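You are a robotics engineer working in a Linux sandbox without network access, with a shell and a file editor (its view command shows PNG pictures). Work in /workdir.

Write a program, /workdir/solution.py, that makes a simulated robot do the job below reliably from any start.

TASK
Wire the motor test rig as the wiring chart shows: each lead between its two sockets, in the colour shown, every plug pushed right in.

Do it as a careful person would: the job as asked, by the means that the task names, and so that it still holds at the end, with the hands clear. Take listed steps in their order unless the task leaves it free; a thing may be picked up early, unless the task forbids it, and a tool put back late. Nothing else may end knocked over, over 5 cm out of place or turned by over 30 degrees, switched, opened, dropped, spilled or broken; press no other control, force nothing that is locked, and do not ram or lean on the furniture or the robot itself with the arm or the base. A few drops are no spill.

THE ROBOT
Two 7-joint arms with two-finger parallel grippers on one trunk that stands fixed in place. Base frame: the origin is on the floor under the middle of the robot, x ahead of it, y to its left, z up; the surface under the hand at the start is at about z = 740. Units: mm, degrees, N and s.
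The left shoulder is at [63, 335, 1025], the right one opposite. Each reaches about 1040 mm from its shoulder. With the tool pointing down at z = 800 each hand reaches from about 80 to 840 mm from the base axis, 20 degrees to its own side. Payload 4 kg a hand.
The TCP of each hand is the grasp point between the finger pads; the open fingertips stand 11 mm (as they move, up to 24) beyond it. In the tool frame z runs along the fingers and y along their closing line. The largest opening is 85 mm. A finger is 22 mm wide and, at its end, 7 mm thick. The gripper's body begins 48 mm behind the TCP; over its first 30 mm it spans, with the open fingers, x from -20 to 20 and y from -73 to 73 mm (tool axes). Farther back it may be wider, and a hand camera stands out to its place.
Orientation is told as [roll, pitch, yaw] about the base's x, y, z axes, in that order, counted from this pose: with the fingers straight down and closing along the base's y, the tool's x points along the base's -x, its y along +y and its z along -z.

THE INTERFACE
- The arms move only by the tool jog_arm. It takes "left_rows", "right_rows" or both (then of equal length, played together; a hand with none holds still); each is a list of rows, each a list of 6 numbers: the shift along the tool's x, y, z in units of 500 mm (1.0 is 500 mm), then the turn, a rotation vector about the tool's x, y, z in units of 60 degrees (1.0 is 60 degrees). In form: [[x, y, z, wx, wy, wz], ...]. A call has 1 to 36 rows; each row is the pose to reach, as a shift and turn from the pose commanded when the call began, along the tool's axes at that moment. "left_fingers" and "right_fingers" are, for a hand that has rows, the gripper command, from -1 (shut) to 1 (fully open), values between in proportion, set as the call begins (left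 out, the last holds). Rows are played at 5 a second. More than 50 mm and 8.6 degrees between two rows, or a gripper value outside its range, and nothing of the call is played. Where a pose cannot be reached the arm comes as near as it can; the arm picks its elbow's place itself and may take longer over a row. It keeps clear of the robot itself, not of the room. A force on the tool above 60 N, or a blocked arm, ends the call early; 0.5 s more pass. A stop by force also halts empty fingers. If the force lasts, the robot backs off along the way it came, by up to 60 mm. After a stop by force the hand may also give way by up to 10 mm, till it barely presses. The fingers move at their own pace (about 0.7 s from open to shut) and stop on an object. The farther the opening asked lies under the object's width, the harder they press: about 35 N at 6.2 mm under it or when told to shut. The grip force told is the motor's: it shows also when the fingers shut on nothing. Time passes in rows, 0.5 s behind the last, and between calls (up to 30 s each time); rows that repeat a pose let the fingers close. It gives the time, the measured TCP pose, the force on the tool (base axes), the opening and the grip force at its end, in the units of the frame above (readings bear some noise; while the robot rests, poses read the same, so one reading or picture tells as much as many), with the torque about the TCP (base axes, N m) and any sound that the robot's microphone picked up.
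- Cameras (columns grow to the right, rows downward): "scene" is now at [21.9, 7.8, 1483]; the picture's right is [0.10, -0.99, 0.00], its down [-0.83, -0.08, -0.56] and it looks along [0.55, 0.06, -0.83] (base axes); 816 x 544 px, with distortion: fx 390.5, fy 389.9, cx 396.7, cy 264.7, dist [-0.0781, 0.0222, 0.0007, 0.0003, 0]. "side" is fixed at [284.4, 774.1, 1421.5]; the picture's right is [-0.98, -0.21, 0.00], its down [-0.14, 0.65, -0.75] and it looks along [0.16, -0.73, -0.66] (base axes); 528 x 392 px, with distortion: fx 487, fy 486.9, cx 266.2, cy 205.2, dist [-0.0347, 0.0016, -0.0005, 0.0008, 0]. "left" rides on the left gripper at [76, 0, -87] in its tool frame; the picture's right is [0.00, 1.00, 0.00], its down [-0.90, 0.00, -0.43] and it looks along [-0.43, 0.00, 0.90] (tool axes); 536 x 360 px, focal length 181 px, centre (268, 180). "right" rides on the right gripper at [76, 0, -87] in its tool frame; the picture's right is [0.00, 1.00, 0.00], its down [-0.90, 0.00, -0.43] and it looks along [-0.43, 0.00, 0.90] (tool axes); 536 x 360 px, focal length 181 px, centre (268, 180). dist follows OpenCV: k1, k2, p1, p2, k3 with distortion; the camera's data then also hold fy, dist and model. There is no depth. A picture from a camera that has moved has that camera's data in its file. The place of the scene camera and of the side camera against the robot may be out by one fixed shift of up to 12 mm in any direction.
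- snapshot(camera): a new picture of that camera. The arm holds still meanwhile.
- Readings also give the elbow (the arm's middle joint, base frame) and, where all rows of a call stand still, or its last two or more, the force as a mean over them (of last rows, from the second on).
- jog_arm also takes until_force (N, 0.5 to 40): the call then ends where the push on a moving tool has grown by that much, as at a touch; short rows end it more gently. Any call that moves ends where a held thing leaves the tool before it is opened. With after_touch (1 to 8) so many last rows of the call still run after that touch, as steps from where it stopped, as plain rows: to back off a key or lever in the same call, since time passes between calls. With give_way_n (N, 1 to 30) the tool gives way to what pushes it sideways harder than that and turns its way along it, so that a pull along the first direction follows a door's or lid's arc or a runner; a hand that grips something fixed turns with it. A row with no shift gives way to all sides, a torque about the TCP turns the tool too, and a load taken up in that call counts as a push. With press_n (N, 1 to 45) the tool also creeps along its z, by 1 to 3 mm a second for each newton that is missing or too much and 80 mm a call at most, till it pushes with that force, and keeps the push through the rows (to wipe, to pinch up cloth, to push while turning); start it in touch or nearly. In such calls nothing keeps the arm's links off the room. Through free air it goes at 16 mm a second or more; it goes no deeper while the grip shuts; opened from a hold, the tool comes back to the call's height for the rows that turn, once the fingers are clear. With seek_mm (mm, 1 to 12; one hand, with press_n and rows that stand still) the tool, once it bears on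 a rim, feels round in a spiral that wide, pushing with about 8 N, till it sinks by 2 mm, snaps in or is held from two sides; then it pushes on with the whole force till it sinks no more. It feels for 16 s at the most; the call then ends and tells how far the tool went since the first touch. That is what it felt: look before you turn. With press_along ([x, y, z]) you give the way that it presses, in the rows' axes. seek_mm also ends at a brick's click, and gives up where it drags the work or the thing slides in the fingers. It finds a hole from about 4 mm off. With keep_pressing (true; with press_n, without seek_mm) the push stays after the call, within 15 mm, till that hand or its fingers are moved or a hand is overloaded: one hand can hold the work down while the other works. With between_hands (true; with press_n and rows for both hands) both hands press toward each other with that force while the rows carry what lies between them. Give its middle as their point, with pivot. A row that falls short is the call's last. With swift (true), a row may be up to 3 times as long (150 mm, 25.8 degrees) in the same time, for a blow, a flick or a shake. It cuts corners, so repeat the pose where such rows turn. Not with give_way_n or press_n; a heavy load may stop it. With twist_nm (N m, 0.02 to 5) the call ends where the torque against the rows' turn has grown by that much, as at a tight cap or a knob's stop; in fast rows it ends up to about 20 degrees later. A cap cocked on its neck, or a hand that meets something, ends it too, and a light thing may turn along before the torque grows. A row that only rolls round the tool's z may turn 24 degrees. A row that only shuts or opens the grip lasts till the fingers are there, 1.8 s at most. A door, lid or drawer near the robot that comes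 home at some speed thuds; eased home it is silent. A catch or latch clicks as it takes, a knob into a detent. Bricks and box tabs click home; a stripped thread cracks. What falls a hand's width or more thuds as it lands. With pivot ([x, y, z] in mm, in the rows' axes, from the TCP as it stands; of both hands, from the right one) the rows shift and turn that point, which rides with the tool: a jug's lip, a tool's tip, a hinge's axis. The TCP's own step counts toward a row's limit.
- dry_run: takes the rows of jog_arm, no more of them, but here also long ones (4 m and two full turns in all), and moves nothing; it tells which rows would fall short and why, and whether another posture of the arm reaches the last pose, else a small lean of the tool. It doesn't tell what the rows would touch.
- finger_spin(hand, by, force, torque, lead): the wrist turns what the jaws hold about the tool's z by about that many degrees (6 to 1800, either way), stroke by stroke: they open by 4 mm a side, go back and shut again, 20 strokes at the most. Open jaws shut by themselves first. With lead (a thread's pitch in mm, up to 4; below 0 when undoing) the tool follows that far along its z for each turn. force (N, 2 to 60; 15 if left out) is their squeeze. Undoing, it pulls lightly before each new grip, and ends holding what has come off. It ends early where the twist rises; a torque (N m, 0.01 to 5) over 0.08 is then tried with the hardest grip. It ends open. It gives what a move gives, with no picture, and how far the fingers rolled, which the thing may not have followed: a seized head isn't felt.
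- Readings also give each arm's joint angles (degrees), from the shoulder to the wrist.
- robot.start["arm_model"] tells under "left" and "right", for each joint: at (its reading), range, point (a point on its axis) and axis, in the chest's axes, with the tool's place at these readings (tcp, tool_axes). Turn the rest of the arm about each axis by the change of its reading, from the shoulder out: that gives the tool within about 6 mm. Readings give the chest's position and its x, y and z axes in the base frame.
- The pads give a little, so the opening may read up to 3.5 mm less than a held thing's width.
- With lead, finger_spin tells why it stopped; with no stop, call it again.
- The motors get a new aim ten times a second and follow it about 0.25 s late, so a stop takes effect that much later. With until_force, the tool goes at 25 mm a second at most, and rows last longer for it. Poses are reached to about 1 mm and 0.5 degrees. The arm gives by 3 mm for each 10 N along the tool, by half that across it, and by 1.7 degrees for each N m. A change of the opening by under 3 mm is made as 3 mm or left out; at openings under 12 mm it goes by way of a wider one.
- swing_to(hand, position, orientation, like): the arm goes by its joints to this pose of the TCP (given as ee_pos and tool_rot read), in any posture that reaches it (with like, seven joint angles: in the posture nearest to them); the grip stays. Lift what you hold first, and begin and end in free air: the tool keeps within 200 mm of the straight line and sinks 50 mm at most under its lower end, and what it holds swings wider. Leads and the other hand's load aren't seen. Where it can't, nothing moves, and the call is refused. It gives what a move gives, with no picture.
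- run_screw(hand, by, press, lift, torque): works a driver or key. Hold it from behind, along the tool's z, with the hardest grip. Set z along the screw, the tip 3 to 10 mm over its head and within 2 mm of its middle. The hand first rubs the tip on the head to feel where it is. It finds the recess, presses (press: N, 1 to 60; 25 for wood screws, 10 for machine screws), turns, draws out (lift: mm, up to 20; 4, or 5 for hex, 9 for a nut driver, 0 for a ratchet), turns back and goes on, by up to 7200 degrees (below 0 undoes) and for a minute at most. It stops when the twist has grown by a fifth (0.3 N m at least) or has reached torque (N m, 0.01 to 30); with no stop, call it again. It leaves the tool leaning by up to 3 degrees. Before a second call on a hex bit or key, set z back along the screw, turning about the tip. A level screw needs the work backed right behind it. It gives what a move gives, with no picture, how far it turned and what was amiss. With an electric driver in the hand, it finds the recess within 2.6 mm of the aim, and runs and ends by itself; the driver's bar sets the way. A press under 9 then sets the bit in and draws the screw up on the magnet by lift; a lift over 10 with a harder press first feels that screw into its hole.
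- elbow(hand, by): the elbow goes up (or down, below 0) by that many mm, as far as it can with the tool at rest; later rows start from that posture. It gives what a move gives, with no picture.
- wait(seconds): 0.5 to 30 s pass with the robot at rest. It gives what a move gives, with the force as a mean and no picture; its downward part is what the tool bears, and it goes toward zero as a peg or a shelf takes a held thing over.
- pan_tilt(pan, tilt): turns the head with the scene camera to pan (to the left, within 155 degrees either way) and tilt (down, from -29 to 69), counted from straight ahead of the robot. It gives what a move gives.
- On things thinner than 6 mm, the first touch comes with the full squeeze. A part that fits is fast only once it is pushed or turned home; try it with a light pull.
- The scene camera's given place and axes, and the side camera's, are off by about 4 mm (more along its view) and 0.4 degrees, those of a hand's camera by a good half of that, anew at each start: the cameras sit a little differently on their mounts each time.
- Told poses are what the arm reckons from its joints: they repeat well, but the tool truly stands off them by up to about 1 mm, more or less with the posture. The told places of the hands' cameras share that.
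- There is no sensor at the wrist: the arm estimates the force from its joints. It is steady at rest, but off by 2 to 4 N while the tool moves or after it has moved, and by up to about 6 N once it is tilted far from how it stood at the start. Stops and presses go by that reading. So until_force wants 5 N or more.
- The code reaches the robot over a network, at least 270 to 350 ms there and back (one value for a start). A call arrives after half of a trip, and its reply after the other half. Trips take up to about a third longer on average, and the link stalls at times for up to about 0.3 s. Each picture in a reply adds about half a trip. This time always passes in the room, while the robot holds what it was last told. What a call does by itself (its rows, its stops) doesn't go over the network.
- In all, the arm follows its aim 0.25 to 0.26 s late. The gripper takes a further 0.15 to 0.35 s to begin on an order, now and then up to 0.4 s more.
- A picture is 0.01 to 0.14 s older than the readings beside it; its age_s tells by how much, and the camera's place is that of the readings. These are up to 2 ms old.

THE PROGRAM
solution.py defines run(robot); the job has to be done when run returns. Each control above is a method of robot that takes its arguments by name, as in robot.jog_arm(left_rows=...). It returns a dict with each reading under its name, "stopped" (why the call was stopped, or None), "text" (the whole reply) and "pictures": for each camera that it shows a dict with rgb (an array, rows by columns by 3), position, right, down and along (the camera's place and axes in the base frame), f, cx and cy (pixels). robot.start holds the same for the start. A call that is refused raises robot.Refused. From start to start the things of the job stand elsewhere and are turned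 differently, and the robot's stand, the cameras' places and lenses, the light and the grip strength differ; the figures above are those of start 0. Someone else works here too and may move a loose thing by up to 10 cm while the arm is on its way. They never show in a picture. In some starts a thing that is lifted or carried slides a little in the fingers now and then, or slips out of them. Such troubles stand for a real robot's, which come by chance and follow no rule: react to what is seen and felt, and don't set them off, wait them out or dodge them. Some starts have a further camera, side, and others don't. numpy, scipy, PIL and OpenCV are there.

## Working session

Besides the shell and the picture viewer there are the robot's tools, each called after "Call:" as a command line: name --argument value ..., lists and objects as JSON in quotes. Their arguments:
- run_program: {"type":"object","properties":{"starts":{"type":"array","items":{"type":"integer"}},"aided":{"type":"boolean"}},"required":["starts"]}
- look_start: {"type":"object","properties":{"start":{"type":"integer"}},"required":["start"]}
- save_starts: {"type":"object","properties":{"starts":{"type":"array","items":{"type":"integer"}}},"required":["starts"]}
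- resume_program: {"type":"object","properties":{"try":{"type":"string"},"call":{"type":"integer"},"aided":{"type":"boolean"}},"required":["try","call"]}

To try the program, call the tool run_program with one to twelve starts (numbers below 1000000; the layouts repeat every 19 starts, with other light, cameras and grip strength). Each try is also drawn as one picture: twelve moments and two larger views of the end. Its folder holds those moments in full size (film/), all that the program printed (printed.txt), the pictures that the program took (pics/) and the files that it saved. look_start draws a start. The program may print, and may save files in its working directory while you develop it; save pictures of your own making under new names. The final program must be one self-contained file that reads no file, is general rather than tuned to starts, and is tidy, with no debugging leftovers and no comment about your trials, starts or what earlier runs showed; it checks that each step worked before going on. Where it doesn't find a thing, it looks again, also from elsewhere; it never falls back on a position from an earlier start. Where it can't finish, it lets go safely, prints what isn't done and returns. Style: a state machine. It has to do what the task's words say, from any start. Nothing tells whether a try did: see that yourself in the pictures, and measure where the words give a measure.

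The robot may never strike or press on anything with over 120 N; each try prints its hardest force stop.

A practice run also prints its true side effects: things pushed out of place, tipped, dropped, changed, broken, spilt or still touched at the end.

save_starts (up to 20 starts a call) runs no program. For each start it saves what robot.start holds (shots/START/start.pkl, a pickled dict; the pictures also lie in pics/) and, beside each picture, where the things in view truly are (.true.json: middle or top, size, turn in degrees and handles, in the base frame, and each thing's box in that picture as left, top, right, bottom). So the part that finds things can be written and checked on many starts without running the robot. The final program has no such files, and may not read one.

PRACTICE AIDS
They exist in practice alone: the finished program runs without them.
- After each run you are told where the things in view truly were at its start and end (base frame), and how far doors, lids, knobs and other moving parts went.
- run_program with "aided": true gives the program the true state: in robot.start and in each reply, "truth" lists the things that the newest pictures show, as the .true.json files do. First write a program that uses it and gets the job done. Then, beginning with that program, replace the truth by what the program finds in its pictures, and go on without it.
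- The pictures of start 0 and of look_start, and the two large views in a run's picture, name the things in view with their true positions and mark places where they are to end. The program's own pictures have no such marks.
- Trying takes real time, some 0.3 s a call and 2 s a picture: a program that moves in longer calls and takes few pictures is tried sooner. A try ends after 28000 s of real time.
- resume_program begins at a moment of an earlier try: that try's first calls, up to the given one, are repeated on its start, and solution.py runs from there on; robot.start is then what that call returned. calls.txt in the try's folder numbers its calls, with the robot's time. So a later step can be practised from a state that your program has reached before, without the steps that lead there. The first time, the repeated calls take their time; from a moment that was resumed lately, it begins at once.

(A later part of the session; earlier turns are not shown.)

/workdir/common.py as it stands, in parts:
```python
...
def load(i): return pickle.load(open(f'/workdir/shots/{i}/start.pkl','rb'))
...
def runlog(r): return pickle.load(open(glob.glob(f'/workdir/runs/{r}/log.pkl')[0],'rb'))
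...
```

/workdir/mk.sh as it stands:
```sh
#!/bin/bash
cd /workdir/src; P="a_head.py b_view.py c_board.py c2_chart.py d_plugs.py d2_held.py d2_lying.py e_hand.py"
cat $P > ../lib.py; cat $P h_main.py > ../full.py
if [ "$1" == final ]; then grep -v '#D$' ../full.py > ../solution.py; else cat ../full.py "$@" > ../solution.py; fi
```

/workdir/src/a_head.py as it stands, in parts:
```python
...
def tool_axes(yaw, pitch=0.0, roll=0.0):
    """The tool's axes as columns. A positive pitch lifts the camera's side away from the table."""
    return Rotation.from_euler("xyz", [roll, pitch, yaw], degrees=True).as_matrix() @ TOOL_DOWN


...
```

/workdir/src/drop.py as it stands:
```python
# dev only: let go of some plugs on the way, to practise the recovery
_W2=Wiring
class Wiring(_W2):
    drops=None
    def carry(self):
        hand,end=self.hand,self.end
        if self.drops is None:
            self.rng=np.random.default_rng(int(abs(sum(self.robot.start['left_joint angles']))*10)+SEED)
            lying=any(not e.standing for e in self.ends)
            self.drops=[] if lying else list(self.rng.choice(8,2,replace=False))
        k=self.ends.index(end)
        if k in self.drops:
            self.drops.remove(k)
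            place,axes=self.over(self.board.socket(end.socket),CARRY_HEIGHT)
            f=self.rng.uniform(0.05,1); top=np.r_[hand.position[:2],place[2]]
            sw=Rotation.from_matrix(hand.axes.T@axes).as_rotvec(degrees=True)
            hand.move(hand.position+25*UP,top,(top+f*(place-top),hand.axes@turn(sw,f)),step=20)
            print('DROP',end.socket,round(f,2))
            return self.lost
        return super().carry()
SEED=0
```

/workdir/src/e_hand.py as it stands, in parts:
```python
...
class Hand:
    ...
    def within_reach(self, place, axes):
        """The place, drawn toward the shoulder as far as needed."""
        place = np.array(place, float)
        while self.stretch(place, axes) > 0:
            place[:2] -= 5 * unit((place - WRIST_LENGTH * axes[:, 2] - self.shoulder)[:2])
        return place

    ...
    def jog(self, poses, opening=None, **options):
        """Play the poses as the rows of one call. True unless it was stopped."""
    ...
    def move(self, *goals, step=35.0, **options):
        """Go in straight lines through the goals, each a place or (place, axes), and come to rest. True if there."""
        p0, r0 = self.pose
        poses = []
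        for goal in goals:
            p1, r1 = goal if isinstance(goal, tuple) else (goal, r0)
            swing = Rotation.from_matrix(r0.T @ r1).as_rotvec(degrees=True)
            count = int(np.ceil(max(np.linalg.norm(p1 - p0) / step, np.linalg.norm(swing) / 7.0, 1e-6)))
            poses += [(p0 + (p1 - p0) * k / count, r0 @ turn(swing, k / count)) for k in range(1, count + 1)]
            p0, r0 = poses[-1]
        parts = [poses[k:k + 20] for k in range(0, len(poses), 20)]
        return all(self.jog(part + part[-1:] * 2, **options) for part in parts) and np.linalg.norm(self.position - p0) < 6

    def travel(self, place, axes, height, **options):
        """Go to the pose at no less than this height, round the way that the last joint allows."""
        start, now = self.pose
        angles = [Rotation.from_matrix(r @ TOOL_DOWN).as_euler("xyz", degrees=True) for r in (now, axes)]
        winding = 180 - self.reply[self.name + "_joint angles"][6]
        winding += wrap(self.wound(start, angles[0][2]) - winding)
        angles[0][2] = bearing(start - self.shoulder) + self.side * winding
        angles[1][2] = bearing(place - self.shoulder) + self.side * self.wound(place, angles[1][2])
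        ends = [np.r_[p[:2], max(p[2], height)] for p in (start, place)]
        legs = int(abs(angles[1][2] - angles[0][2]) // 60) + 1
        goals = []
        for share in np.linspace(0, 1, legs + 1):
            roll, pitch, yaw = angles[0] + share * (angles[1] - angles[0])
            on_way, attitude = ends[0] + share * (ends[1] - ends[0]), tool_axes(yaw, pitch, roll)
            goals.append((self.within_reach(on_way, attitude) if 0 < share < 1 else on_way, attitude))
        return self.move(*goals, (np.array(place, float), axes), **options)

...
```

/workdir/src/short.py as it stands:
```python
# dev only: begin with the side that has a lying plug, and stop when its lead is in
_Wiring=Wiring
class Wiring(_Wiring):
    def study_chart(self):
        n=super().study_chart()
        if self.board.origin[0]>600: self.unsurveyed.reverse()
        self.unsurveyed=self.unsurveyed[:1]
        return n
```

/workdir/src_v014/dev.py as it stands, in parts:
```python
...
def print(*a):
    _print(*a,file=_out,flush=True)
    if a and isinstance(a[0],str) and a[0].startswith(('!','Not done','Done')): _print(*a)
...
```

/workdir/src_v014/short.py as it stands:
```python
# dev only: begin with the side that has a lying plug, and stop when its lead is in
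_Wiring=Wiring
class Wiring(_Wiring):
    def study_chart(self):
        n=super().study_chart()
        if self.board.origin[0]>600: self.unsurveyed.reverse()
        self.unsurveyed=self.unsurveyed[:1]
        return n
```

```bash
cd /workdir && python -c "
from common import *
L=runlog('016_start2')
for i in (141,143,144,145):
    n,k,r=L[i]
    print(i,n,len(k.get('left_rows',[])),r['stopped']); print(r['text'][:900]); print()
"; tail -12 runs/016_start2/log.txt | cut -c1-200; grep -c "out of reach" runs/01[0-6]*/log.txt | grep -v ":0"
```

```text
141 jog_arm 6 None
t: 277.1
left_ee_pos: [652.0, -38.8, 844.0]
left_tool_rot: [-0.1, 0.0, 89.9]
left_wrist_force: [0.6, 0.4, -1.4]
left_mean force: [0.78, 0.3, -1.31]
left_ft_torque: [-0.03, 0.33, -0.22]
left_opening: 26.9
left_finger_force: 0.0
left_joint angles: [30.1, 66.6, -7.4, 30.8, 6.9, 82.7, 56.1]
left_elbow: [397.0, 140.9, 1191.9]
right_ee_pos: [349.7, -480.1, 1030.1]
right_tool_rot: [0.0, 0.0, -79.9]
right_wrist_force: [1.5, 1.0, 0.5]
right_mean force: [1.5, 1.06, 0.48]
right_ft_torque: [-0.22, 0.27, -0.08]
right_opening: 85.0
right_finger_force: 0.2
right_joint angles: [-33.3, 4.3, -6.1, 105.3, 0.4, 70.5, 127.2]
right_elbow: [83.1, -351.0, 1444.0]
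left joints allow a turn about the tool's z of: [120.0, -240.0]
chest position: [0.2, 0.0, 1024.6]
chest axes: [[1.0, 0.0, 0.0], [0.0, 1.0, 0.0], [0.0, 0.0, 1.0]]
head pan, tilt: [-11.9, 50.5]

143 jog_arm 22 None
t: 279.9
left_ee_pos: [651.9, -38.2, 951.7]
left_tool_rot: [-0.2, 0.0, 89.9]
left_wrist_force: [0.8, 0.8, -2.2]
left_ft_torque: [-0.13, 0.19, -0.09]
left_opening: 26.9
left_finger_force: 0.1
left_joint angles: [31.7, 70.3, -4.6, 2.3, 4.6, 107.2, 58.2]
left_elbow: [399.9, 125.9, 1166.9]
left hand out of reach, approached as far as the arm can: row 4 (row 4: joint 4 at its end (1 is at the shoulder); short by 17.0 mm and 0.0 degrees)
right_ee_pos: [349.8, -480.1, 1030.1]
right_tool_rot: [0.0, 0.0, -79.9]
right_wrist_force: [1.6, 1.1, 0.4]
right_ft_torque: [-0.24, 0.29, -0.08]
right_opening: 85.0
right_finger_force: 0.0
right_joint angles: [-33.3, 4.3, -6.2, 105.2, 0.4, 70.5, 127.1]
right_elbow: [83.1, -351.0, 1444.0]
left joints allow a turn about the tool's z of: [110.0, -230.0]
chest position: [0.2, 0.0, 1024.6]
chest axes: [[1.0, 0.0, 0.0], [0.0, 1.0, 0.0], [0.0, 0.0, 1.0]]
head pan, ti

144 jog_arm 5 None
t: 281.7
left_ee_pos: [650.2, -37.2, 959.9]
left_tool_rot: [-0.3, 0.2, 89.9]
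left_wrist_force: [0.5, 0.5, -1.3]
left_ft_torque: [-0.05, 0.17, -0.03]
left_opening: 26.9
left_finger_force: 0.0
left_joint angles: [31.8, 70.1, -4.5, 1.1, 4.5, 108.3, 58.2]
left_elbow: [399.2, 126.1, 1168.1]
left hand out of reach, approached as far as the arm can: row 1 (row 1: joint 4 at its end (1 is at the shoulder); short by 18.0 mm and 0.0 degrees)
right_ee_pos: [349.8, -480.0, 1030.0]
right_tool_rot: [0.0, 0.0, -79.9]
right_wrist_force: [1.4, 1.0, 0.5]
right_ft_torque: [-0.22, 0.26, -0.08]
right_opening: 85.0
right_finger_force: 0.1
right_joint angles: [-33.3, 4.3, -6.2, 105.2, 0.4, 70.5, 127.1]
right_elbow: [83.1, -351.0, 1444.0]
left joints allow a turn about the tool's z of: [110.0, -230.0]
chest position: [0.2, 0.0, 1024.6]
chest axes: [[1.0, 0.0, 0.0], [0.0, 1.0, 0.0], [0.0, 0.0, 1.0]]
head pan, ti

145 jog_arm 22 None
t: 283.0
left_ee_pos: [649.3, -36.8, 968.5]
left_tool_rot: [-0.8, 0.2, 89.9]
left_wrist_force: [1.1, 1.6, -2.0]
left_ft_torque: [-0.28, 0.22, 0.04]
left_opening: 26.9
left_finger_force: 0.0
left_joint angles: [31.8, 69.0, -4.5, 2.2, 4.6, 108.0, 58.1]
left_elbow: [395.9, 127.9, 1176.0]
left hand out of reach, approached as far as the arm can: row 1 (row 1: joint 4 at its end (1 is at the shoulder); short by 12.0 mm and 0.0 degrees)
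right_ee_pos: [349.9, -480.0, 1030.0]
right_tool_rot: [0.0, 0.0, -79.9]
right_wrist_force: [1.4, 1.2, 0.3]
right_ft_torque: [-0.24, 0.28, -0.08]
right_opening: 85.0
right_finger_force: 0.1
right_joint angles: [-33.3, 4.3, -6.2, 105.2, 0.4, 70.5, 127.1]
right_elbow: [83.1, -351.0, 1444.0]
left joints allow a turn about the tool's z of: [110.0, -230.0]
chest position: [0.2, 0.0, 1024.6]
chest axes: [[1.0, 0.0, 0.0], [0.0, 1.0, 0.0], [0.0, 0.0, 1.0]]
head pan, til

===== choose None
===== finish None
  #145 283.0 l [649.3, -36.8, 968.5] [-0.8, 0.2, 89.9] F [1.1, 1.6, -2.0] o 26.9 j7 58  left hand out of reach, approached as far as the arm can: ro
! refused row 1 steps farther than a row can; nothing moved
===== let_go None
  #146 284.8 l [647.5, -36.2, 975.1] [-0.8, 0.3, 89.9] F [0.5, -0.5, -0.4] o 26.9 j7 58  left hand out of reach, approached as far as the arm can: ro
===== choose None
===== finish None
  #147 286.1 l [646.9, -34.9, 982.5] [-1.1, 0.4, 89.9] F [0.3, 0.1, -1.1] o 26.9 j7 58  left hand out of reach, approached as far as the arm can: ro
  #148 swing_to left [350.0, 480.0, 1030.0] [0.0, 0.0, 80.0] [-27.0, 5.0, 0.0, 105.0, 0.0, 70.0, 127.0]
  #149 snapshot scene
Not done: no plug is home in OUT, SIG, V+, PWM, B+, B-, MOTOR 2 +, MOTOR 2 -
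runs/010_start10/log.txt:1
runs/010_start13/log.txt:1
runs/011_start1/log.txt:1
runs/011_start20/log.txt:1
runs/011_start29/log.txt:3
runs/011_start4/log.txt:1
runs/014_start1/log.txt:4
runs/014_start15/log.txt:9
runs/014_start20/log.txt:4
runs/014_start34/log.txt:12
runs/015_start1/log.txt:2
runs/015_start10/log.txt:1
runs/015_start2/log.txt:18
runs/015_start20/log.txt:2
runs/015_start3/log.txt:1
runs/015_start5/log.txt:1
runs/015_start7/log.txt:1
runs/016_start10/log.txt:3
runs/016_start2/log.txt:5
```

```bash
cd /workdir && python - <<'E'
import re
p='src/e_hand.py'; s=open(p).read()
old='''        parts = [poses[k:k + 20] for k in range(0, len(poses), 20)]
        return all(self.jog(part + part[-1:] * 2, **options) for part in parts) and np.linalg.norm(self.position - p0) < 6
'''
new='''        for part in (poses[k:k + 20] for k in range(0, len(poses), 20)):
            if not self.jog(part + part[-1:] * 2, **options) or np.linalg.norm(self.position - part[-1][0]) > 6:
                return False
        return True
'''
assert old in s; s=s.replace(old,new)
old='''            on_way, attitude = ends[0] + share * (ends[1] - ends[0]), tool_axes(yaw, pitch, roll)
            goals.append((self.within_reach(on_way, attitude) if 0 < share < 1 else on_way, attitude))
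'''
new='''            attitude = tool_axes(yaw, pitch, roll)
            goals.append((self.within_reach(ends[0] + share * (ends[1] - ends[0]), attitude), attitude))
'''
assert old in s; s=s.replace(old,new)
open(p,'w').write(s)
p='src/drop.py'; s=open(p).read()
s=s.replace("lying=any(not e.standing for e in self.ends)","lying=any(not e.standing for e in self.ends if e is not end) or end.tries>1")
open(p,'w').write(s)
E
python - <<'E'
import pickle,glob,numpy as np
for s in (0,1,2,3,20,39,58,72):
    d=pickle.load(open(f'/workdir/shots/{s}/start.pkl','rb'))
    print(s,d['chest position'],d['chest axes'],list(d['pictures']))
E
grep -h "out of reach" runs/016*/log.txt runs/015*/log.txt | cut -c1-110 | awk '{print $3,$4,$5,$6,$7,$8,$9}' | sort | uniq | head -40
```

```text
0 [-0.0, -0.0, 1024.7] [[1.0, 0.0, 0.0], [0.0, 1.0, 0.0], [0.0, 0.0, 1.0]] ['scene', 'right', 'left', 'side']
1 [-0.1, 0.1, 1024.7] [[1.0, 0.0004, 0.0], [-0.0004, 1.0, 0.0], [0.0, 0.0, 1.0]] ['scene', 'right', 'left', 'side']
2 [0.2, 0.0, 1024.6] [[1.0, 0.0004, 0.0], [-0.0004, 1.0, 0.0], [0.0, 0.0, 1.0]] ['scene', 'right', 'left', 'side']
3 [0.0, -0.1, 1024.8] [[1.0, 0.0004, 0.0], [-0.0004, 1.0, 0.0], [0.0, 0.0, 1.0]] ['scene', 'right', 'left', 'side']
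20 [-0.1, -0.1, 1024.8] [[1.0, 0.0004, 0.0], [-0.0004, 1.0, 0.0], [0.0, 0.0, 1.0]] ['scene', 'right', 'left', 'side']
39 [0.0, 0.1, 1024.8] [[1.0, 0.0004, 0.0], [-0.0004, 1.0, 0.0], [0.0, 0.0, 1.0]] ['scene', 'right', 'left', 'side']
58 [0.1, -0.0, 1024.7] [[1.0, 0.0, 0.0], [0.0, 1.0, 0.0], [0.0, 0.0, 1.0]] ['scene', 'right', 'left', 'side']
72 [-0.0, 0.1, 1024.9] [[1.0, 0.0004, 0.0], [-0.0004, 1.0, 0.0], [0.0, 0.0, 1.0]] ['scene', 'right', 'left', 'side']
l [623.9, 361.6, 868.9] [0.1, -29.6, 173.8]
l [646.9, -34.9, 982.5] [-1.1, 0.4, 89.9]
l [647.5, -36.2, 975.1] [-0.8, 0.3, 89.9]
l [649.3, -36.8, 968.5] [-0.8, 0.2, 89.9]
l [650.2, -37.2, 959.9] [-0.3, 0.2, 89.9]
l [651.2, -37.6, 958.5] [-0.3, 0.3, 89.6]
l [651.9, -38.2, 951.7] [-0.2, 0.0, 89.9]
l [665.5, 345.9, 869.1] [0.0, -30.3, -133.5]
l [681.4, 172.5, 852.2] [-0.3, 15.2, -159.3]
l [683.3, 173.8, 868.7] [-0.3, 15.2, -159.7]
l [702.2, 174.4, 861.4] [0.1, 15.4, -161.3]
l [703.6, 176.7, 869.0] [-0.3, 15.0, -161.4]
l [704.8, 170.0, 859.4] [0.0, 15.0, -162.2]
l [705.1, 171.7, 867.4] [0.0, 15.0, -162.2]
l [709.7, 169.0, 860.5] [-0.5, 14.7, -162.9]
l [711.2, 171.1, 868.5] [-0.5, 14.7, -163.4]
l [714.3, 158.1, 865.7] [0.0, -0.2, -176.3]
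l [715.1, 157.7, 868.3] [0.0, -0.3, -176.8]
l [716.9, 293.5, 845.5] [1.1, -12.6, 162.9]
l [719.9, 213.1, 843.4] [0.6, -10.1, 164.6]
l [723.5, 227.7, 844.0] [0.7, -9.8, 169.3]
l [729.4, 223.4, 844.0] [0.8, -8.8, 158.1]
l [730.2, 235.6, 843.8] [0.8, -9.0, 157.0]
l [732.7, 238.5, 843.8] [0.4, -9.1, 149.1]
l [734.2, 224.7, 848.6] [0.1, -9.2, 137.0]
l [737.1, 193.6, 843.1] [0.1, -7.3, 135.8]
r [702.9, -70.4, 974.8] [1.0, 0.4, -89.7]
r [704.5, -69.7, 966.3] [0.7, 0.3, -89.8]
r [706.2, -69.1, 958.2] [0.6, 0.2, -89.8]
r [706.3, -68.9, 950.3] [0.2, -0.1, -90.1]
r [724.8, -153.2, 976.1] [0.1, 0.0, -90.0]
r [727.2, -154.1, 972.2] [0.3, -0.2, -90.2]
r [767.6, -242.2, 848.6] [0.0, -9.3, -93.0]
r [783.7, -259.4, 845.1] [0.1, -10.8, -79.7]
```

```bash
cd /workdir && cat src/b_view.py src/c_board.py src/c2_chart.py
```

```text
# ---------------------------------------------------------------------------------------- pictures

class View:
    """A picture with its camera. `mount` corrects the camera's told place (shift, turn; own axes)."""

    def __init__(self, picture, mount=np.zeros(6), white=None):
        self.picture = picture
        self.rgb = np.asarray(picture["rgb"], np.float32)
        self.white = white
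        self._maps = {}
        self.set_mount(mount)

    def set_mount(self, mount):
        told = np.stack([self.picture[k] for k in ("right", "down", "along")], 1)
        self.position = np.asarray(self.picture["position"], float) + told @ mount[:3]
        self.axes = told @ Rotation.from_rotvec(mount[3:], degrees=True).as_matrix()

    def project(self, points):
        p = self.picture
        d = (np.asarray(points, float) - self.position) @ self.axes
        depth = np.maximum(d[..., 2], 1e-3)
        x, y = np.clip(d[..., 0] / depth, -3, 3), np.clip(d[..., 1] / depth, -3, 3)
        if p.get("dist") is not None:
            k1, k2, p1, p2, k3 = p["dist"]
            r = x * x + y * y
            gain = 1 + k1 * r + k2 * r ** 2 + k3 * r ** 3
            x, y = (x * gain + 2 * p1 * x * y + p2 * (r + 2 * x * x),
                    y * gain + p1 * (r + 2 * y * y) + 2 * p2 * x * y)
        return np.stack([p["f"] * x + p["cx"], p.get("fy", p["f"]) * y + p["cy"]], -1)

    def on_level(self, pixels, z):
        """Where the rays of a hand camera's pixels meet the level z."""
        p = self.picture
        xy = (np.asarray(pixels, float) - [p["cx"], p["cy"]]) / p["f"]
        rays = np.concatenate([xy, np.ones_like(xy[..., :1])], -1) @ self.axes.T
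        return self.position + rays * ((z - self.position[2]) / rays[..., 2:])

    def sees(self, points, margin=2):
        uv = self.project(points)
        size = np.array(self.rgb.shape[1::-1])
        return np.all((uv >= margin) & (uv < size - margin - 1), -1)

    def shows(self, points):
        """Whether a hand camera sees the points past its nearly shut fingers."""
        u, v = np.moveaxis(self.project(points) - (self.picture["cx"], self.picture["cy"]), -1, 0)
        return self.sees(points, 12) & ((v < 8) | (np.abs(u) > 45 + 1.45 * v))

    def sample(self, image, points):
        """The image's values at these places; 0 outside the picture."""
        uv = self.project(points)
        coords = [uv[..., 1], uv[..., 0]]
        if image.ndim == 2:
            return ndimage.map_coordinates(image, coords, order=1)
        return np.stack([ndimage.map_coordinates(image[..., k], coords, order=1) for k in range(3)], -1)

    @property
    def grey(self):
        if "grey" not in self._maps:
            self._maps["grey"] = self.rgb.mean(2)
        return self._maps["grey"]

    def likeness(self, colour):
        if colour not in self._maps:
            smooth = cv2.GaussianBlur(self.rgb, (0, 0), 0.6)
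            self._maps[colour] = likeness(smooth / self.white, colour).astype(np.float32)
        return self._maps[colour]

    def patches(self, colour):
        """Like `likeness`, but black counts only where it is darker than what lies around it."""
        if ("patches", colour) not in self._maps:
            patches = self.likeness(colour).copy()
            if colour == "black":
                grey = cv2.GaussianBlur(self.grey, (0, 0), 0.8) + 3
                around = cv2.morphologyEx(grey, cv2.MORPH_CLOSE, cv2.getStructuringElement(cv2.MORPH_ELLIPSE, (27, 27)))
                patches *= ramp(1 - grey / around, 0.12, 0.35)
            self._maps["patches", colour] = patches
        return self._maps["patches", colour]

    def hide(self, colour, corners):
        """Take a known thing out of the patches of its colour."""
        if np.all((corners - self.position) @ self.axes[:, 2] > 10):
            cv2.fillConvexPoly(self.patches(colour), cv2.convexHull(self.project(corners).round().astype(np.int32)), 0)


def likeness(rgb, colour):
    """How much each pixel (white is 1, 1, 1) looks like the colour, from 0 to 1."""
    r, g, b = rgb[..., 0], rgb[..., 1], rgb[..., 2]
    top = np.maximum(np.maximum(r, g), b)
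    scale = top + 0.04
    if colour == "yellow":
        return ramp((np.minimum(r, g) - b) / scale, 0.22, 0.45)
    if colour == "red":
        return ramp((r - np.maximum(g, b)) / scale, 0.25, 0.5) * ramp(np.abs(g - b) / scale, 0.3, 0.15)
    if colour == "blue":
        return ramp((b - np.maximum(r, g)) / scale, 0.12, 0.3)
    if colour == "green":
        return ramp((g - np.maximum(r, b)) / scale, 0.08, 0.28)
    spread = top - np.minimum(np.minimum(r, g), b)
    return ramp(top, 0.5, 0.28) * ramp(spread, 0.14, 0.07)


def level_grid(x_range, y_range, z, step):
    x, y = np.meshgrid(np.arange(*x_range, step), np.arange(*y_range, step), indexing="ij")
    return np.stack([x, y, np.full_like(x, z, dtype=float)], -1)


# --------------------------------------------------------------------------------------- the board

class Board:
    """The pose of the board's top."""

    def __init__(self, x, y, z, yaw):
        self.origin, self.yaw = np.array([x, y, z], float), float(yaw)

    @property
    def pose(self):
        return np.r_[self.origin, self.yaw]

    @property
    def table(self):
        return self.origin[2] - BOARD_HEIGHT

    def place(self, local):
        local = np.asarray(local, float)
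        return self.origin + local[..., :1] * heading(self.yaw) + local[..., 1:2] * heading(self.yaw + 90)

    def local(self, points):
        d = np.asarray(points, float) - self.origin
        return np.stack([d @ heading(self.yaw), d @ heading(self.yaw + 90), d[..., 2]], -1)

    def socket(self, name):
        return self.place(SOCKETS[name])


def search_board(view, guess, reach, swing):
    """Match the pattern of sockets and the red driver within this shift and turn of the guess."""
    step = 2.0
    x, y, z = guess.origin
    grid = level_grid((x - reach - 130, x + reach + 130), (y - reach - 130, y + reach + 130), z, step)
    rgb = view.sample(view.rgb, grid).astype(np.float32) + 8
    grey = np.log(rgb.mean(2))
    around = cv2.morphologyEx(cv2.blur(grey, (2, 2)), cv2.MORPH_CLOSE, np.ones((9, 9)), anchor=(4, 4))
    spots = np.clip(around - cv2.blur(grey, (5, 5)), 0, 0.4) / 0.4
    spots = spots - cv2.blur(spots, (13, 13))
    red = cv2.blur(ramp((rgb[..., 0] - rgb[..., 1:].max(2)) / rgb[..., 0], 0.3, 0.5), (19, 19))
    marks = [(spots, at, 1.0) for at in RINGS.values()] + [(red, DRIVER, 5.0)]
    best = (-np.inf, None)
    for yaw in guess.yaw + np.arange(-swing, swing + 0.1, 1.5):
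        frame, score = Board(0, 0, 0, yaw), -100.0 * (np.abs(grid - guess.origin).max(2) > reach)
        for image, at, weight in marks:
            shift = np.round(frame.place(at)[:2] / step)
            score += weight * ndimage.shift(image, -shift, order=0)
        i = np.unravel_index(np.argmax(score), score.shape)
        if score[i] > best[0]:
            best = (score[i], Board(*grid[i], yaw))
    return best[1], float(best[0])


def find_ring(view, guess):
    """The pixel of the middle of the socket ring near the guess, or None if no clean ring is there."""
    spokes = heading(np.arange(0, 360, 10.0))
    design = np.c_[spokes[:, :2], np.ones(len(spokes))]
    middle = np.array(guess, float)
    for reach in (3.6, 2.6, 2.0, 2.0):
        radii = RING_RADIUS + np.arange(-reach, reach + 0.01, 0.25)
        points = middle + spokes[:, None] * radii[None, :, None]
        if not view.sees(points).all():
            return None
        profile = ndimage.gaussian_filter1d(view.sample(view.grey, points), 1.0, axis=1)
        rise = np.diff(profile, axis=1)
        near_peak = np.abs(np.arange(rise.shape[1]) - rise.argmax(1)[:, None]) <= 4
        weight = np.clip(rise - 0.5 * rise.max(1, keepdims=True), 0, None) * near_peak
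        edge = (weight * (radii[1:] + radii[:-1]) / 2).sum(1) / (weight.sum(1) + 1e-9)
        good = np.ones(len(spokes), bool)
        for _ in range(3):
            fit = np.linalg.lstsq(design[good], edge[good], rcond=None)[0]
            error = np.abs(edge - design @ fit)
            good = error < max(0.25, 2.5 * np.median(error))
        middle[:2] += fit[:2]
    contrast = np.median(profile[:, 2] / (profile[:, -1] + 1e-9))
    if (error < 0.4).sum() < 28 or abs(fit[2] - RING_RADIUS) > 0.6 or not 0.4 < contrast < 0.87:
        return None
    return view.project(middle)


def find_rings(view, board, names):
    found = {name: find_ring(view, board.place(RINGS[name])) for name in names}
    return {name: pixel for name, pixel in found.items() if pixel is not None}


def fit_board(view, rings, board, free_height=False):
    """Move the board so that its sockets fall on the rings that were found."""
    local = np.array([RINGS[name] for name in rings])
    pixels = np.array(list(rings.values()))
    slack = np.array([20.0, 20.0, 20.0 if free_height else 0.02, 1.0])

    def misfit(pose):
        error = view.project(Board(*pose).place(local)) - pixels
        return np.r_[error.ravel() / 0.15, (pose - board.pose) / slack]

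    return Board(*least_squares(misfit, board.pose, loss="soft_l1").x)


def calibrate(views, rings, board):
    """Find how a hand camera sits on its mount, and the board, from views in different attitudes."""
    def misfit(x):
        pose, errors = Board(*x[6:10]), [x[:3] / 3.0, x[3:6] / 0.3, x[10:] / 0.3]
        for view, found, wobble in zip(views, rings, x[10:].reshape(-1, 3)):
            view.set_mount(x[:6])
            if found:
                places = pose.place([RINGS[name] for name in found]) + wobble
                errors.append((view.project(places) - np.array(list(found.values()))).ravel() / 0.12)
        return np.concatenate(errors)

    x = least_squares(misfit, np.r_[np.zeros(6), board.pose, np.zeros(3 * len(views))], loss="soft_l1").x
    misfit(x)
    return x[:6], Board(*x[6:10])


def paper_white(view, board, names):
    """The colour of the board's white print round these sockets."""
    points = np.array([board.socket(name) for name in names])[:, None] + 10 * heading(np.arange(0, 360, 20.0))
    return np.percentile(view.sample(view.rgb, points).reshape(-1, 3), 70, axis=0)


# --------------------------------------------------------------------------------------- the chart

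class Chart:
    """The leaning card. Its drawing repeats the board's sockets; x, y lie on the table below its middle."""

    def __init__(self, x, y, z, yaw, lean=CHART_LEAN):
        self.foot, self.yaw, self.lean = np.array([x, y, z], float), float(yaw), float(lean)
        self.slope = np.cos(np.radians(lean)) * UP + np.sin(np.radians(lean)) * heading(yaw)

    def place(self, local):
        local = np.asarray(local, float) * CHART_SCALE
        return self.foot + (local[..., :1] + CHART_RISE) * self.slope + local[..., 1:2] * heading(self.yaw + 90)

    def clearance(self, points):
        """How far the points lie in front of the card."""
        return (np.asarray(points, float) - self.foot) @ np.cross(self.slope, heading(self.yaw + 90))


def ink_dots(view, chart, local, step):
    """A map of dot-sized marks on the card."""
    paper = view.sample(view.rgb.min(2), chart.place(local)).astype(np.float32) + 5
    size = int(22 / step) | 1
    ink = 1 - paper / cv2.morphologyEx(paper, cv2.MORPH_CLOSE, np.ones((size, size)))
    size = int(7 / step) | 1
    return cv2.morphologyEx(np.clip(ink, 0, 0.65), cv2.MORPH_OPEN, np.ones((size, size))) / 0.65


def search_chart(view, board):
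    """Find the chart behind the board. None unless every dot of its drawing shows."""
    step, dots = 2.5, np.array(list(SOCKETS.values()))
    local = level_grid((-200, 260), (-450, 450), 0, step)[..., :2]
    best = (-np.inf,)
    for behind in range(140, 420, 45):
        for yaw in range(-32, 33, 4):
            chart = Chart(board.origin[0] + behind, board.origin[1], board.table, yaw)
            ink = cv2.blur(ink_dots(view, chart, local, step), (3, 3))
            score = sum(ndimage.shift(ink, -np.round(dot / step), order=0) for dot in dots)
            i = np.unravel_index(np.argmax(score), score.shape)
            if score[i] > best[0]:
                best = (score[i], chart, local[i])
    _, chart, shift = best
    patch = level_grid((-20, 20.1), (-20, 20.1), 0, 1.0)[..., :2]
    middles = []
    for dot in dots + shift:
        weight = ink_dots(view, chart, dot + patch, 1.0) ** 2 * (np.linalg.norm(patch, axis=-1) < 10)
        if weight.sum() < 35:
            return None
        middles.append(dot + (weight[..., None] * patch).sum((0, 1)) / weight.sum())
    pixels = view.project(chart.place(middles))

    def misfit(x):
        error = view.project(Chart(x[0], x[1], board.table, x[2], x[3]).place(dots)) - pixels
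        return np.r_[error.ravel(), (x[3] - CHART_LEAN) / 2]

    fit = least_squares(misfit, [*chart.foot[:2], chart.yaw, CHART_LEAN], loss="soft_l1")
    return Chart(*fit.x[:2], board.table, *fit.x[2:]) if np.abs(fit.fun).max() < 2.0 else None


def read_chart(view, chart):
    """The drawn wires as (colour, socket, socket), or None unless all sockets pair up clearly."""
    corner = np.array([-100.0, -140.0])
    card = view.sample(view.rgb, chart.place(corner + level_grid((0, 240), (0, 280), 0, 1.0)[..., :2]))
    card = card / cv2.blur(cv2.morphologyEx(cv2.blur(card, (3, 3)), cv2.MORPH_CLOSE, np.ones((25, 25))), (15, 15))

    def print_at(local):
        coords = np.moveaxis(local - corner, -1, 0)
        return np.stack([ndimage.map_coordinates(card[..., k], coords, order=1) for k in range(3)], -1)

    core = level_grid((-2, 2.1), (-2, 2.1), 0, 2.0)[..., :2].reshape(-1, 2)
    shade, colour_of = {}, {}
    for name, dot in SOCKETS.items():
        shade[name] = print_at(dot + core).mean(0)
        match = [likeness(shade[name], colour) for colour in COLOURS]
        if max(match) < 0.4:
            return None
        colour_of[name] = COLOURS[int(np.argmax(match))]

    def line_strength(a, b):
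        """How well some gently bowed line of their colour joins two dots."""
        start, span = np.array(SOCKETS[a]), np.subtract(SOCKETS[b], SOCKETS[a])
        length, across = np.linalg.norm(span), unit([-span[1], span[0]])
        t = np.linspace(9 / length, 1 - 9 / length, 24)[:, None]
        bows = np.linspace(-0.2, 0.2, 33)[:, None, None] * length * 4 * t * (1 - t) * across
        ink = 1 - print_at(start + t * span + bows)
        tint = 1 - shade[a]
        amount = ink @ tint / (tint @ tint) - np.linalg.norm(np.cross(ink, unit(tint)), axis=-1)
        return np.percentile(amount, 30, axis=1).max()

    names = list(SOCKETS)
    pairs = [(line_strength(a, b), a, b) for i, a in enumerate(names) for b in names[:i]
             if colour_of[a] == colour_of[b]]
    wires, free = [], set(names)
    for strength, a, b in sorted(pairs, reverse=True):
        if strength > 0.2 and {a, b} <= free:
            wires.append((colour_of[a], a, b))
            free -= {a, b}
    return None if free else wires
```

```bash
cd /workdir && cat src/d_plugs.py src/d2_held.py src/d2_lying.py
```

```text
# --------------------------------------------------------------------------------------- the plugs

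def outline(view, foot, axis, grow):
    """Points round a plug's body as the view sees it, `grow` outside its edge.

    `foot` is the middle of the body's end at the pin and `axis` points from there to its top.
    """
    foot = np.asarray(foot, float)[..., None, :]
    axis = np.asarray(axis, float)[..., None, :]
    sight = unit(foot + axis * BODY_LENGTH / 2 - view.position)
    side = unit(np.cross(sight, axis) + 1e-9)
    ahead = np.cross(axis, side)
    lengthwise = np.cross(side, sight)
    towards_top = np.sign((lengthwise * axis).sum(-1, keepdims=True) + 1e-9)
    facing = np.sign((ahead * lengthwise).sum(-1, keepdims=True) + 1e-9) * towards_top
    arc = np.radians(np.linspace(-75, 75, 7))[:, None]
    rim = PLUG_RADIUS * (np.sin(arc) * side + np.cos(arc) * ahead * facing)
    rim = rim + grow * (np.sin(arc) * side + np.cos(arc) * lengthwise * towards_top)
    flank = foot + axis * np.linspace(2, BODY_LENGTH - 2, 6)[:, None]
    edge = (PLUG_RADIUS + grow) * side
    return np.concatenate([foot - rim, foot + axis * BODY_LENGTH + rim, flank + edge, flank - edge], -2)


def body_score(view, image, foot, axis=UP, band=1.5):
    """How well a plug's body in this pose matches a map of its colour, up to 1."""
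    inside = view.sample(image, outline(view, foot, axis, -band))
    core = view.sample(image, outline(view, foot, axis, -4.5))
    outside = view.sample(image, outline(view, foot, axis, band))
    return 0.6 * inside.mean(-1) + 0.4 * core.mean(-1) - outside.mean(-1)


def fit_standing(views, colour, guess, reach=4.0):
    """The foot of the upright plug near the guess, and its score."""
    best = np.array(guess, float)
    for span, step in ((reach, 1.0), (1.0, 0.2)):
        feet = best + level_grid((-span, span + 0.01), (-span, span + 0.01), 0, step).reshape(-1, 3)
        score = np.mean([body_score(view, view.likeness(colour), feet) for view in views], 0)
        weight = np.clip(score - score.max() + 0.02, 0, None)
        best = feet[np.argmax(score)] if step == 1.0 else weight @ feet / weight.sum()
    return best, float(score.max())


def find_rack(view, board, side):
    """Find the row of plugs on one side of the board: its slots, and each pair's colour and score."""
    step = 2.5
    x, y = board.origin[:2]
    grid = level_grid((x - 270, x + 290), sorted((y + side * 125, y + side * 290)), board.table + RACK_HEIGHT, step)
    maps = np.array([body_score(view, view.likeness(colour), grid, band=2.5) for colour in COLOURS])
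    best = (-np.inf,)
    for yaw in np.arange(-15, 15.1, 0.5):
        offsets = np.arange(RACK_SLOTS)[:, None] * RACK_PITCH * heading(yaw)
        slots = np.array([ndimage.shift(maps, np.r_[0, -np.round(o[:2] / step)], order=0) for o in offsets])
        pairs = (slots[::2] + slots[1::2]) / 2
        total = pairs.max(1).sum(0)
        i, j = np.unravel_index(np.argmax(total), total.shape)
        if total[i, j] > best[0]:
            best = (total[i, j], grid[i, j] + offsets, pairs[:, :, i, j])
    colours = [COLOURS[k] for k in best[2].argmax(1)]
    fits = [fit_standing([view], colours[k // 2], slot) for k, slot in enumerate(best[1])]
    feet, scores = np.array([f[0] for f in fits]), np.array([f[1] for f in fits])
    index = np.arange(RACK_SLOTS)
    line = np.polyfit(index, feet, 1, w=np.clip(scores - 0.25, 0.01, None))
    return line[1] + index[:, None] * line[0], colours, scores


def find_slot(view, guess):
    """The middle of the rack's hole near the guess; the guess itself if no hole shows."""
    places = guess + level_grid((-4, 4.1), (-4, 4.1), 0, 0.25).reshape(-1, 3)
    spokes = heading(np.arange(0, 360, 30.0))
    hole, around = (view.sample(view.grey, places[:, None] + radius * spokes) for radius in (1.5, 3.5))
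    score = 1 - hole.mean(1) / (np.percentile(around, 25, axis=1) + 1)
    weight = np.clip(score - score.max() + 0.05, 0, None)
    return weight @ places / weight.sum() if score.max() > 0.3 else guess


def cord_bearing(view, colour, foot):
    """The way the cord leaves an upright plug, or None if it doesn't show."""
    angles = np.arange(0.0, 360.0, 5.0)
    rays = foot + CORD_HEIGHT * UP + heading(angles)[:, None] * np.arange(9.0, 24.0, 2.0)[:, None]
    aside = 4.5 * heading(angles + 90)[:, None]
    image = view.likeness(colour)
    ridge = view.sample(image, rays) - np.maximum(view.sample(image, rays + aside), view.sample(image, rays - aside))
    score = np.clip(ridge, 0, None).mean(1)
    return float(angles[np.argmax(score)]) if score.max() > 0.25 else None


class Hold:
    """How a plug sits between the pads, in the tool's frame: the foot of its body, and its lean about y."""

    def __init__(self, foot, lean):
        self.foot, self.lean = np.array(foot, float), float(lean)
        self.across, _, along = turn((0, 1, 0), lean).T
        self.axis = -along
        self.tip = self.foot - PIN_LENGTH * self.axis
        self.slanted = lean < -40   # so far that the camera sees the other side of the body

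    def slid(self, across, sideways, along, lean):
        """The hold after a turn about the middle of the pads and a shift."""
        turned = Hold(self.foot, self.lean + lean)
        shift = across * turned.across + [0, sideways, 0] - along * turned.axis
        return Hold(self.foot + GRIP_HEIGHT * (self.axis - turned.axis) + shift, turned.lean)

    def rim(self, view, pose, length, angles):
        """Pixels of the body's rim, this far above its foot; angle 0 is the side that shows."""
        angles = np.radians(angles + 180 * self.slanted)[:, None]
        ring = PLUG_RADIUS * (np.cos(angles) * self.across + np.sin(angles) * [0, 1, 0])
        return view.project(pose[0] + (self.foot + length * self.axis + ring) @ pose[1].T)


def see_body_ends(view, colour, pose, hold):
    """How far the held plug's foot and top show from where the hold puts them: (column, two rows), or None."""
    def at(image, pixels):
        return ndimage.map_coordinates(image, [pixels[..., 1], pixels[..., 0]], order=1, mode="nearest")

    tones = np.sqrt(cv2.GaussianBlur(view.rgb, (0, 0), 0.5) / view.white)
    match = view.likeness(colour)
    columns, rows = np.arange(-4, 4.1, 0.25), np.arange(-26, 26.1, 0.25)
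    shifts = np.stack(np.meshgrid(columns, rows, indexing="ij"), -1)[:, :, None]

    def edge(length, angles, full):
        pixels = hold.rim(view, pose, length, angles)
        tangent = unit(hold.rim(view, pose, length, angles + 1) - pixels)
        normal = tangent[:, ::-1] * [1, -1]
        step = [at(tones[..., k], pixels + shifts + normal) - at(tones[..., k], pixels + shifts - normal)
                for k in range(3)]
        strength = np.linalg.norm(step, axis=0)
        return (strength / (strength + full)).mean(-1)

    def beside(image, length, angles, upward):
        """The image's mean along an arc of the rim, so many pixels toward the plug's top."""
        pixels = hold.rim(view, pose, length, angles) + (0, -upward if hold.slanted else upward)
        return at(image, pixels + shifts).mean(-1)

    near = np.linspace(-70, 70, 11)
    arc = near[3:-3]
    foot, top = edge(0, near, 0.3), edge(BODY_LENGTH, near + 180, 0.1) + edge(BODY_LENGTH, near, 0.1)
    if hold.slanted:    # the body lies in the fingers' shade, against the bright rack
        foot *= ramp(beside(tones.mean(2), 0, arc, -3) - beside(tones.mean(2), 0, arc, 3), -0.05, 0.25)
        top *= 0.2 + 0.5 * beside(match, BODY_LENGTH, arc + 180, -4)
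    else:
        foot *= 0.3 + beside(match, 0, arc, 3) - 0.7 * beside(match, 0, arc, -3)
        top *= 0.2 + 0.5 * beside(match, BODY_LENGTH - 5, arc, 0)
    top -= 0.3 * beside(match, BODY_LENGTH, arc + 180, 3)
    total = foot[:, :, None] + top[:, None, :] - 0.008 * np.abs(rows[:, None] - rows) - 0.004 * np.abs(rows[:, None])
    i, j, k = np.unravel_index(np.argmax(total), total.shape)
    return np.array([columns[i], rows[j], rows[k]]) if foot[i, j] > 0.2 else None


def measure_hold(view, colour, pose, hold, depth=None):
    """The hold as the picture shows it, or None. `depth`, if felt, is how far the tip lies below the TCP."""
    def marks(hold):
        foot = hold.rim(view, pose, 0, np.array([-35.0, 35.0])).mean(0)
        return np.r_[foot, hold.rim(view, pose, BODY_LENGTH, np.array([0.0, 180.0]))[:, 1].mean()]

    def misfit(change, slack):
        new = hold.slid(*change)
        felt = 0.0 if depth is None else (pose[1][2] @ new.tip + depth) / 0.7
        return np.r_[(marks(new) - seen) / blur, felt, change / slack]

    shifts = see_body_ends(view, colour, pose, hold)
    if shifts is None:
        return None
    seen = marks(hold) + shifts
    blur = np.array([0.6, 0.6, 100.0 if abs(shifts[2]) > 10 else 0.6 if hold.slanted else 4.0])
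    still, slid = (least_squares(misfit, np.zeros(4), args=(np.array(slack),))
                   for slack in ((1.5, 3.0, 0.5, 1.0), (1.0, 3.0, 3.0, 15.0)))
    return hold.slid(*(still.x if still.cost < slid.cost + 4 else slid.x))


class Loose:
    """A plug that lies somewhere: the middle of its body, and the bearing and slope of its pin."""

    def __init__(self, x, y, z, yaw, slope=0.0):
        self.middle, self.yaw, self.slope = np.array([x, y, z], float), float(yaw), float(slope)
        self.axis = -np.cos(np.radians(slope)) * heading(yaw) - np.sin(np.radians(slope)) * UP
        self.foot = self.middle - self.axis * BODY_LENGTH / 2

    def reversed(self):
        return Loose(*self.middle, self.yaw + 180, -self.slope)


def spot_loose(views, colour, area, levels):
    """The middles of plug-sized patches of the colour on these levels, the strongest first."""
    step, spots = 2.0, []
    thick = cv2.getStructuringElement(cv2.MORPH_ELLIPSE, (5, 5))
    for level in levels:
        grid = level_grid(*area, level + PLUG_RADIUS, step)
        seen = np.array([view.shows(grid) for view in views])
        maps = np.array([cv2.morphologyEx(view.sample(view.patches(colour), grid), cv2.MORPH_OPEN, thick)
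                         for view in views])
        score = ndimage.gaussian_filter((maps * seen).sum(0) / np.maximum(seen.sum(0), 2), 2.5)
        peaks = (score == ndimage.maximum_filter(score, 11)) & (score > 0.2)
        spots += zip(score[peaks], grid[peaks])
    return [place for _, place in sorted(spots, key=lambda spot: -spot[0])]


def fit_loose(views, colour, guess):
    """The lying plug that fits the views best near the guess, and its score."""
    views = [view for view in views if view.shows(guess)]
    if len(views) < 2:
        return None, 0.0

    def scores(poses):
        slope = np.radians(poses[:, 4:])
        axes = -np.cos(slope) * heading(poses[:, 3]) - np.sin(slope) * UP
        feet = poses[:, :3] - axes * BODY_LENGTH / 2
        fits = [body_score(view, view.patches(colour), feet, axes) for view in views]
        return np.mean(fits, 0) - 0.002 * np.abs(poses[:, 2] - guess[2])

    def refine(poses, tipping):
        """Climb from the best of the poses: the score reached, and its pose."""
        steps = np.unique(np.array(list(product((-1, 0, 1), repeat=5))) * (1, 1, 1.3, 4, tipping), axis=0)
        best = poses[np.argmax(scores(poses))]
        for size in (2, 2, 2, 2, 1, 1, 1, 0.5, 0.5):
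            poses = best + size * steps
            fits = scores(poses)
            weight = np.clip(fits - fits.max() + 0.01, 0, None)
            best = weight @ poses / weight.sum()
        return fits.max(), best

    places = guess + level_grid((-9, 10), (-9, 10), 0, 3).reshape(-1, 3)
    coarse = np.array([(*place, *angles) for place in places for angles in product(range(0, 360, 15), (0, 25, 60))])
    sloped = refine(coarse, 5)
    flat = refine(np.r_[coarse[::3], [sloped[1] * (1, 1, 1, 1, 0)]], 0)
    score, best = sloped if sloped[0] > flat[0] + 0.07 else flat
    ways = [Loose(*best), Loose(*best).reversed()]
    evidence = [pin_evidence(views, colour, way) for way in ways]
    return ways[np.argmax(evidence)], float(score + 0.12 * max(evidence))


def pin_evidence(views, colour, plug):
    """How well the views show a brass pin, and the cord's stub, at what is taken for the plug's foot."""
    pin = plug.foot - plug.axis * np.arange(4.0, 13.1, 1.5)[:, None]
    across = heading(plug.yaw + 90)
    roll = np.radians(np.arange(-30.0, 211.0, 15.0))[:, None, None]
    spokes = np.cos(roll) * across + np.sin(roll) * np.cross(across, plug.axis)
    stub = plug.foot + CORD_HEIGHT * plug.axis + spokes * np.arange(8.0, 17.0, 2.0)[:, None]
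    ridges, stubs = [], []
    for view in views:
        tones = np.sqrt(view.rgb / view.white)
        aside = unit(np.cross(plug.foot - view.position, plug.axis))
        lines = [view.sample(tones, pin + offset * aside) for offset in np.arange(-5, 5.1, 1.0)]
        brass = [line[:, :2].mean(1) - line[:, 2] for line in lines]
        ridges.append(max(np.median(brass[k] - np.maximum(brass[k - 4], brass[k + 4])) for k in (4, 5, 6)))
        stubs.append(view.sample(view.likeness(colour), stub).min(1))
    return min(np.mean(ridges) / 0.06, 1.5) + np.mean(stubs, 0).max()
```

```bash
cd /workdir && ./mk.sh short.py drop.py dev.py && python -c "import solution"
```

```text
(no output)
```

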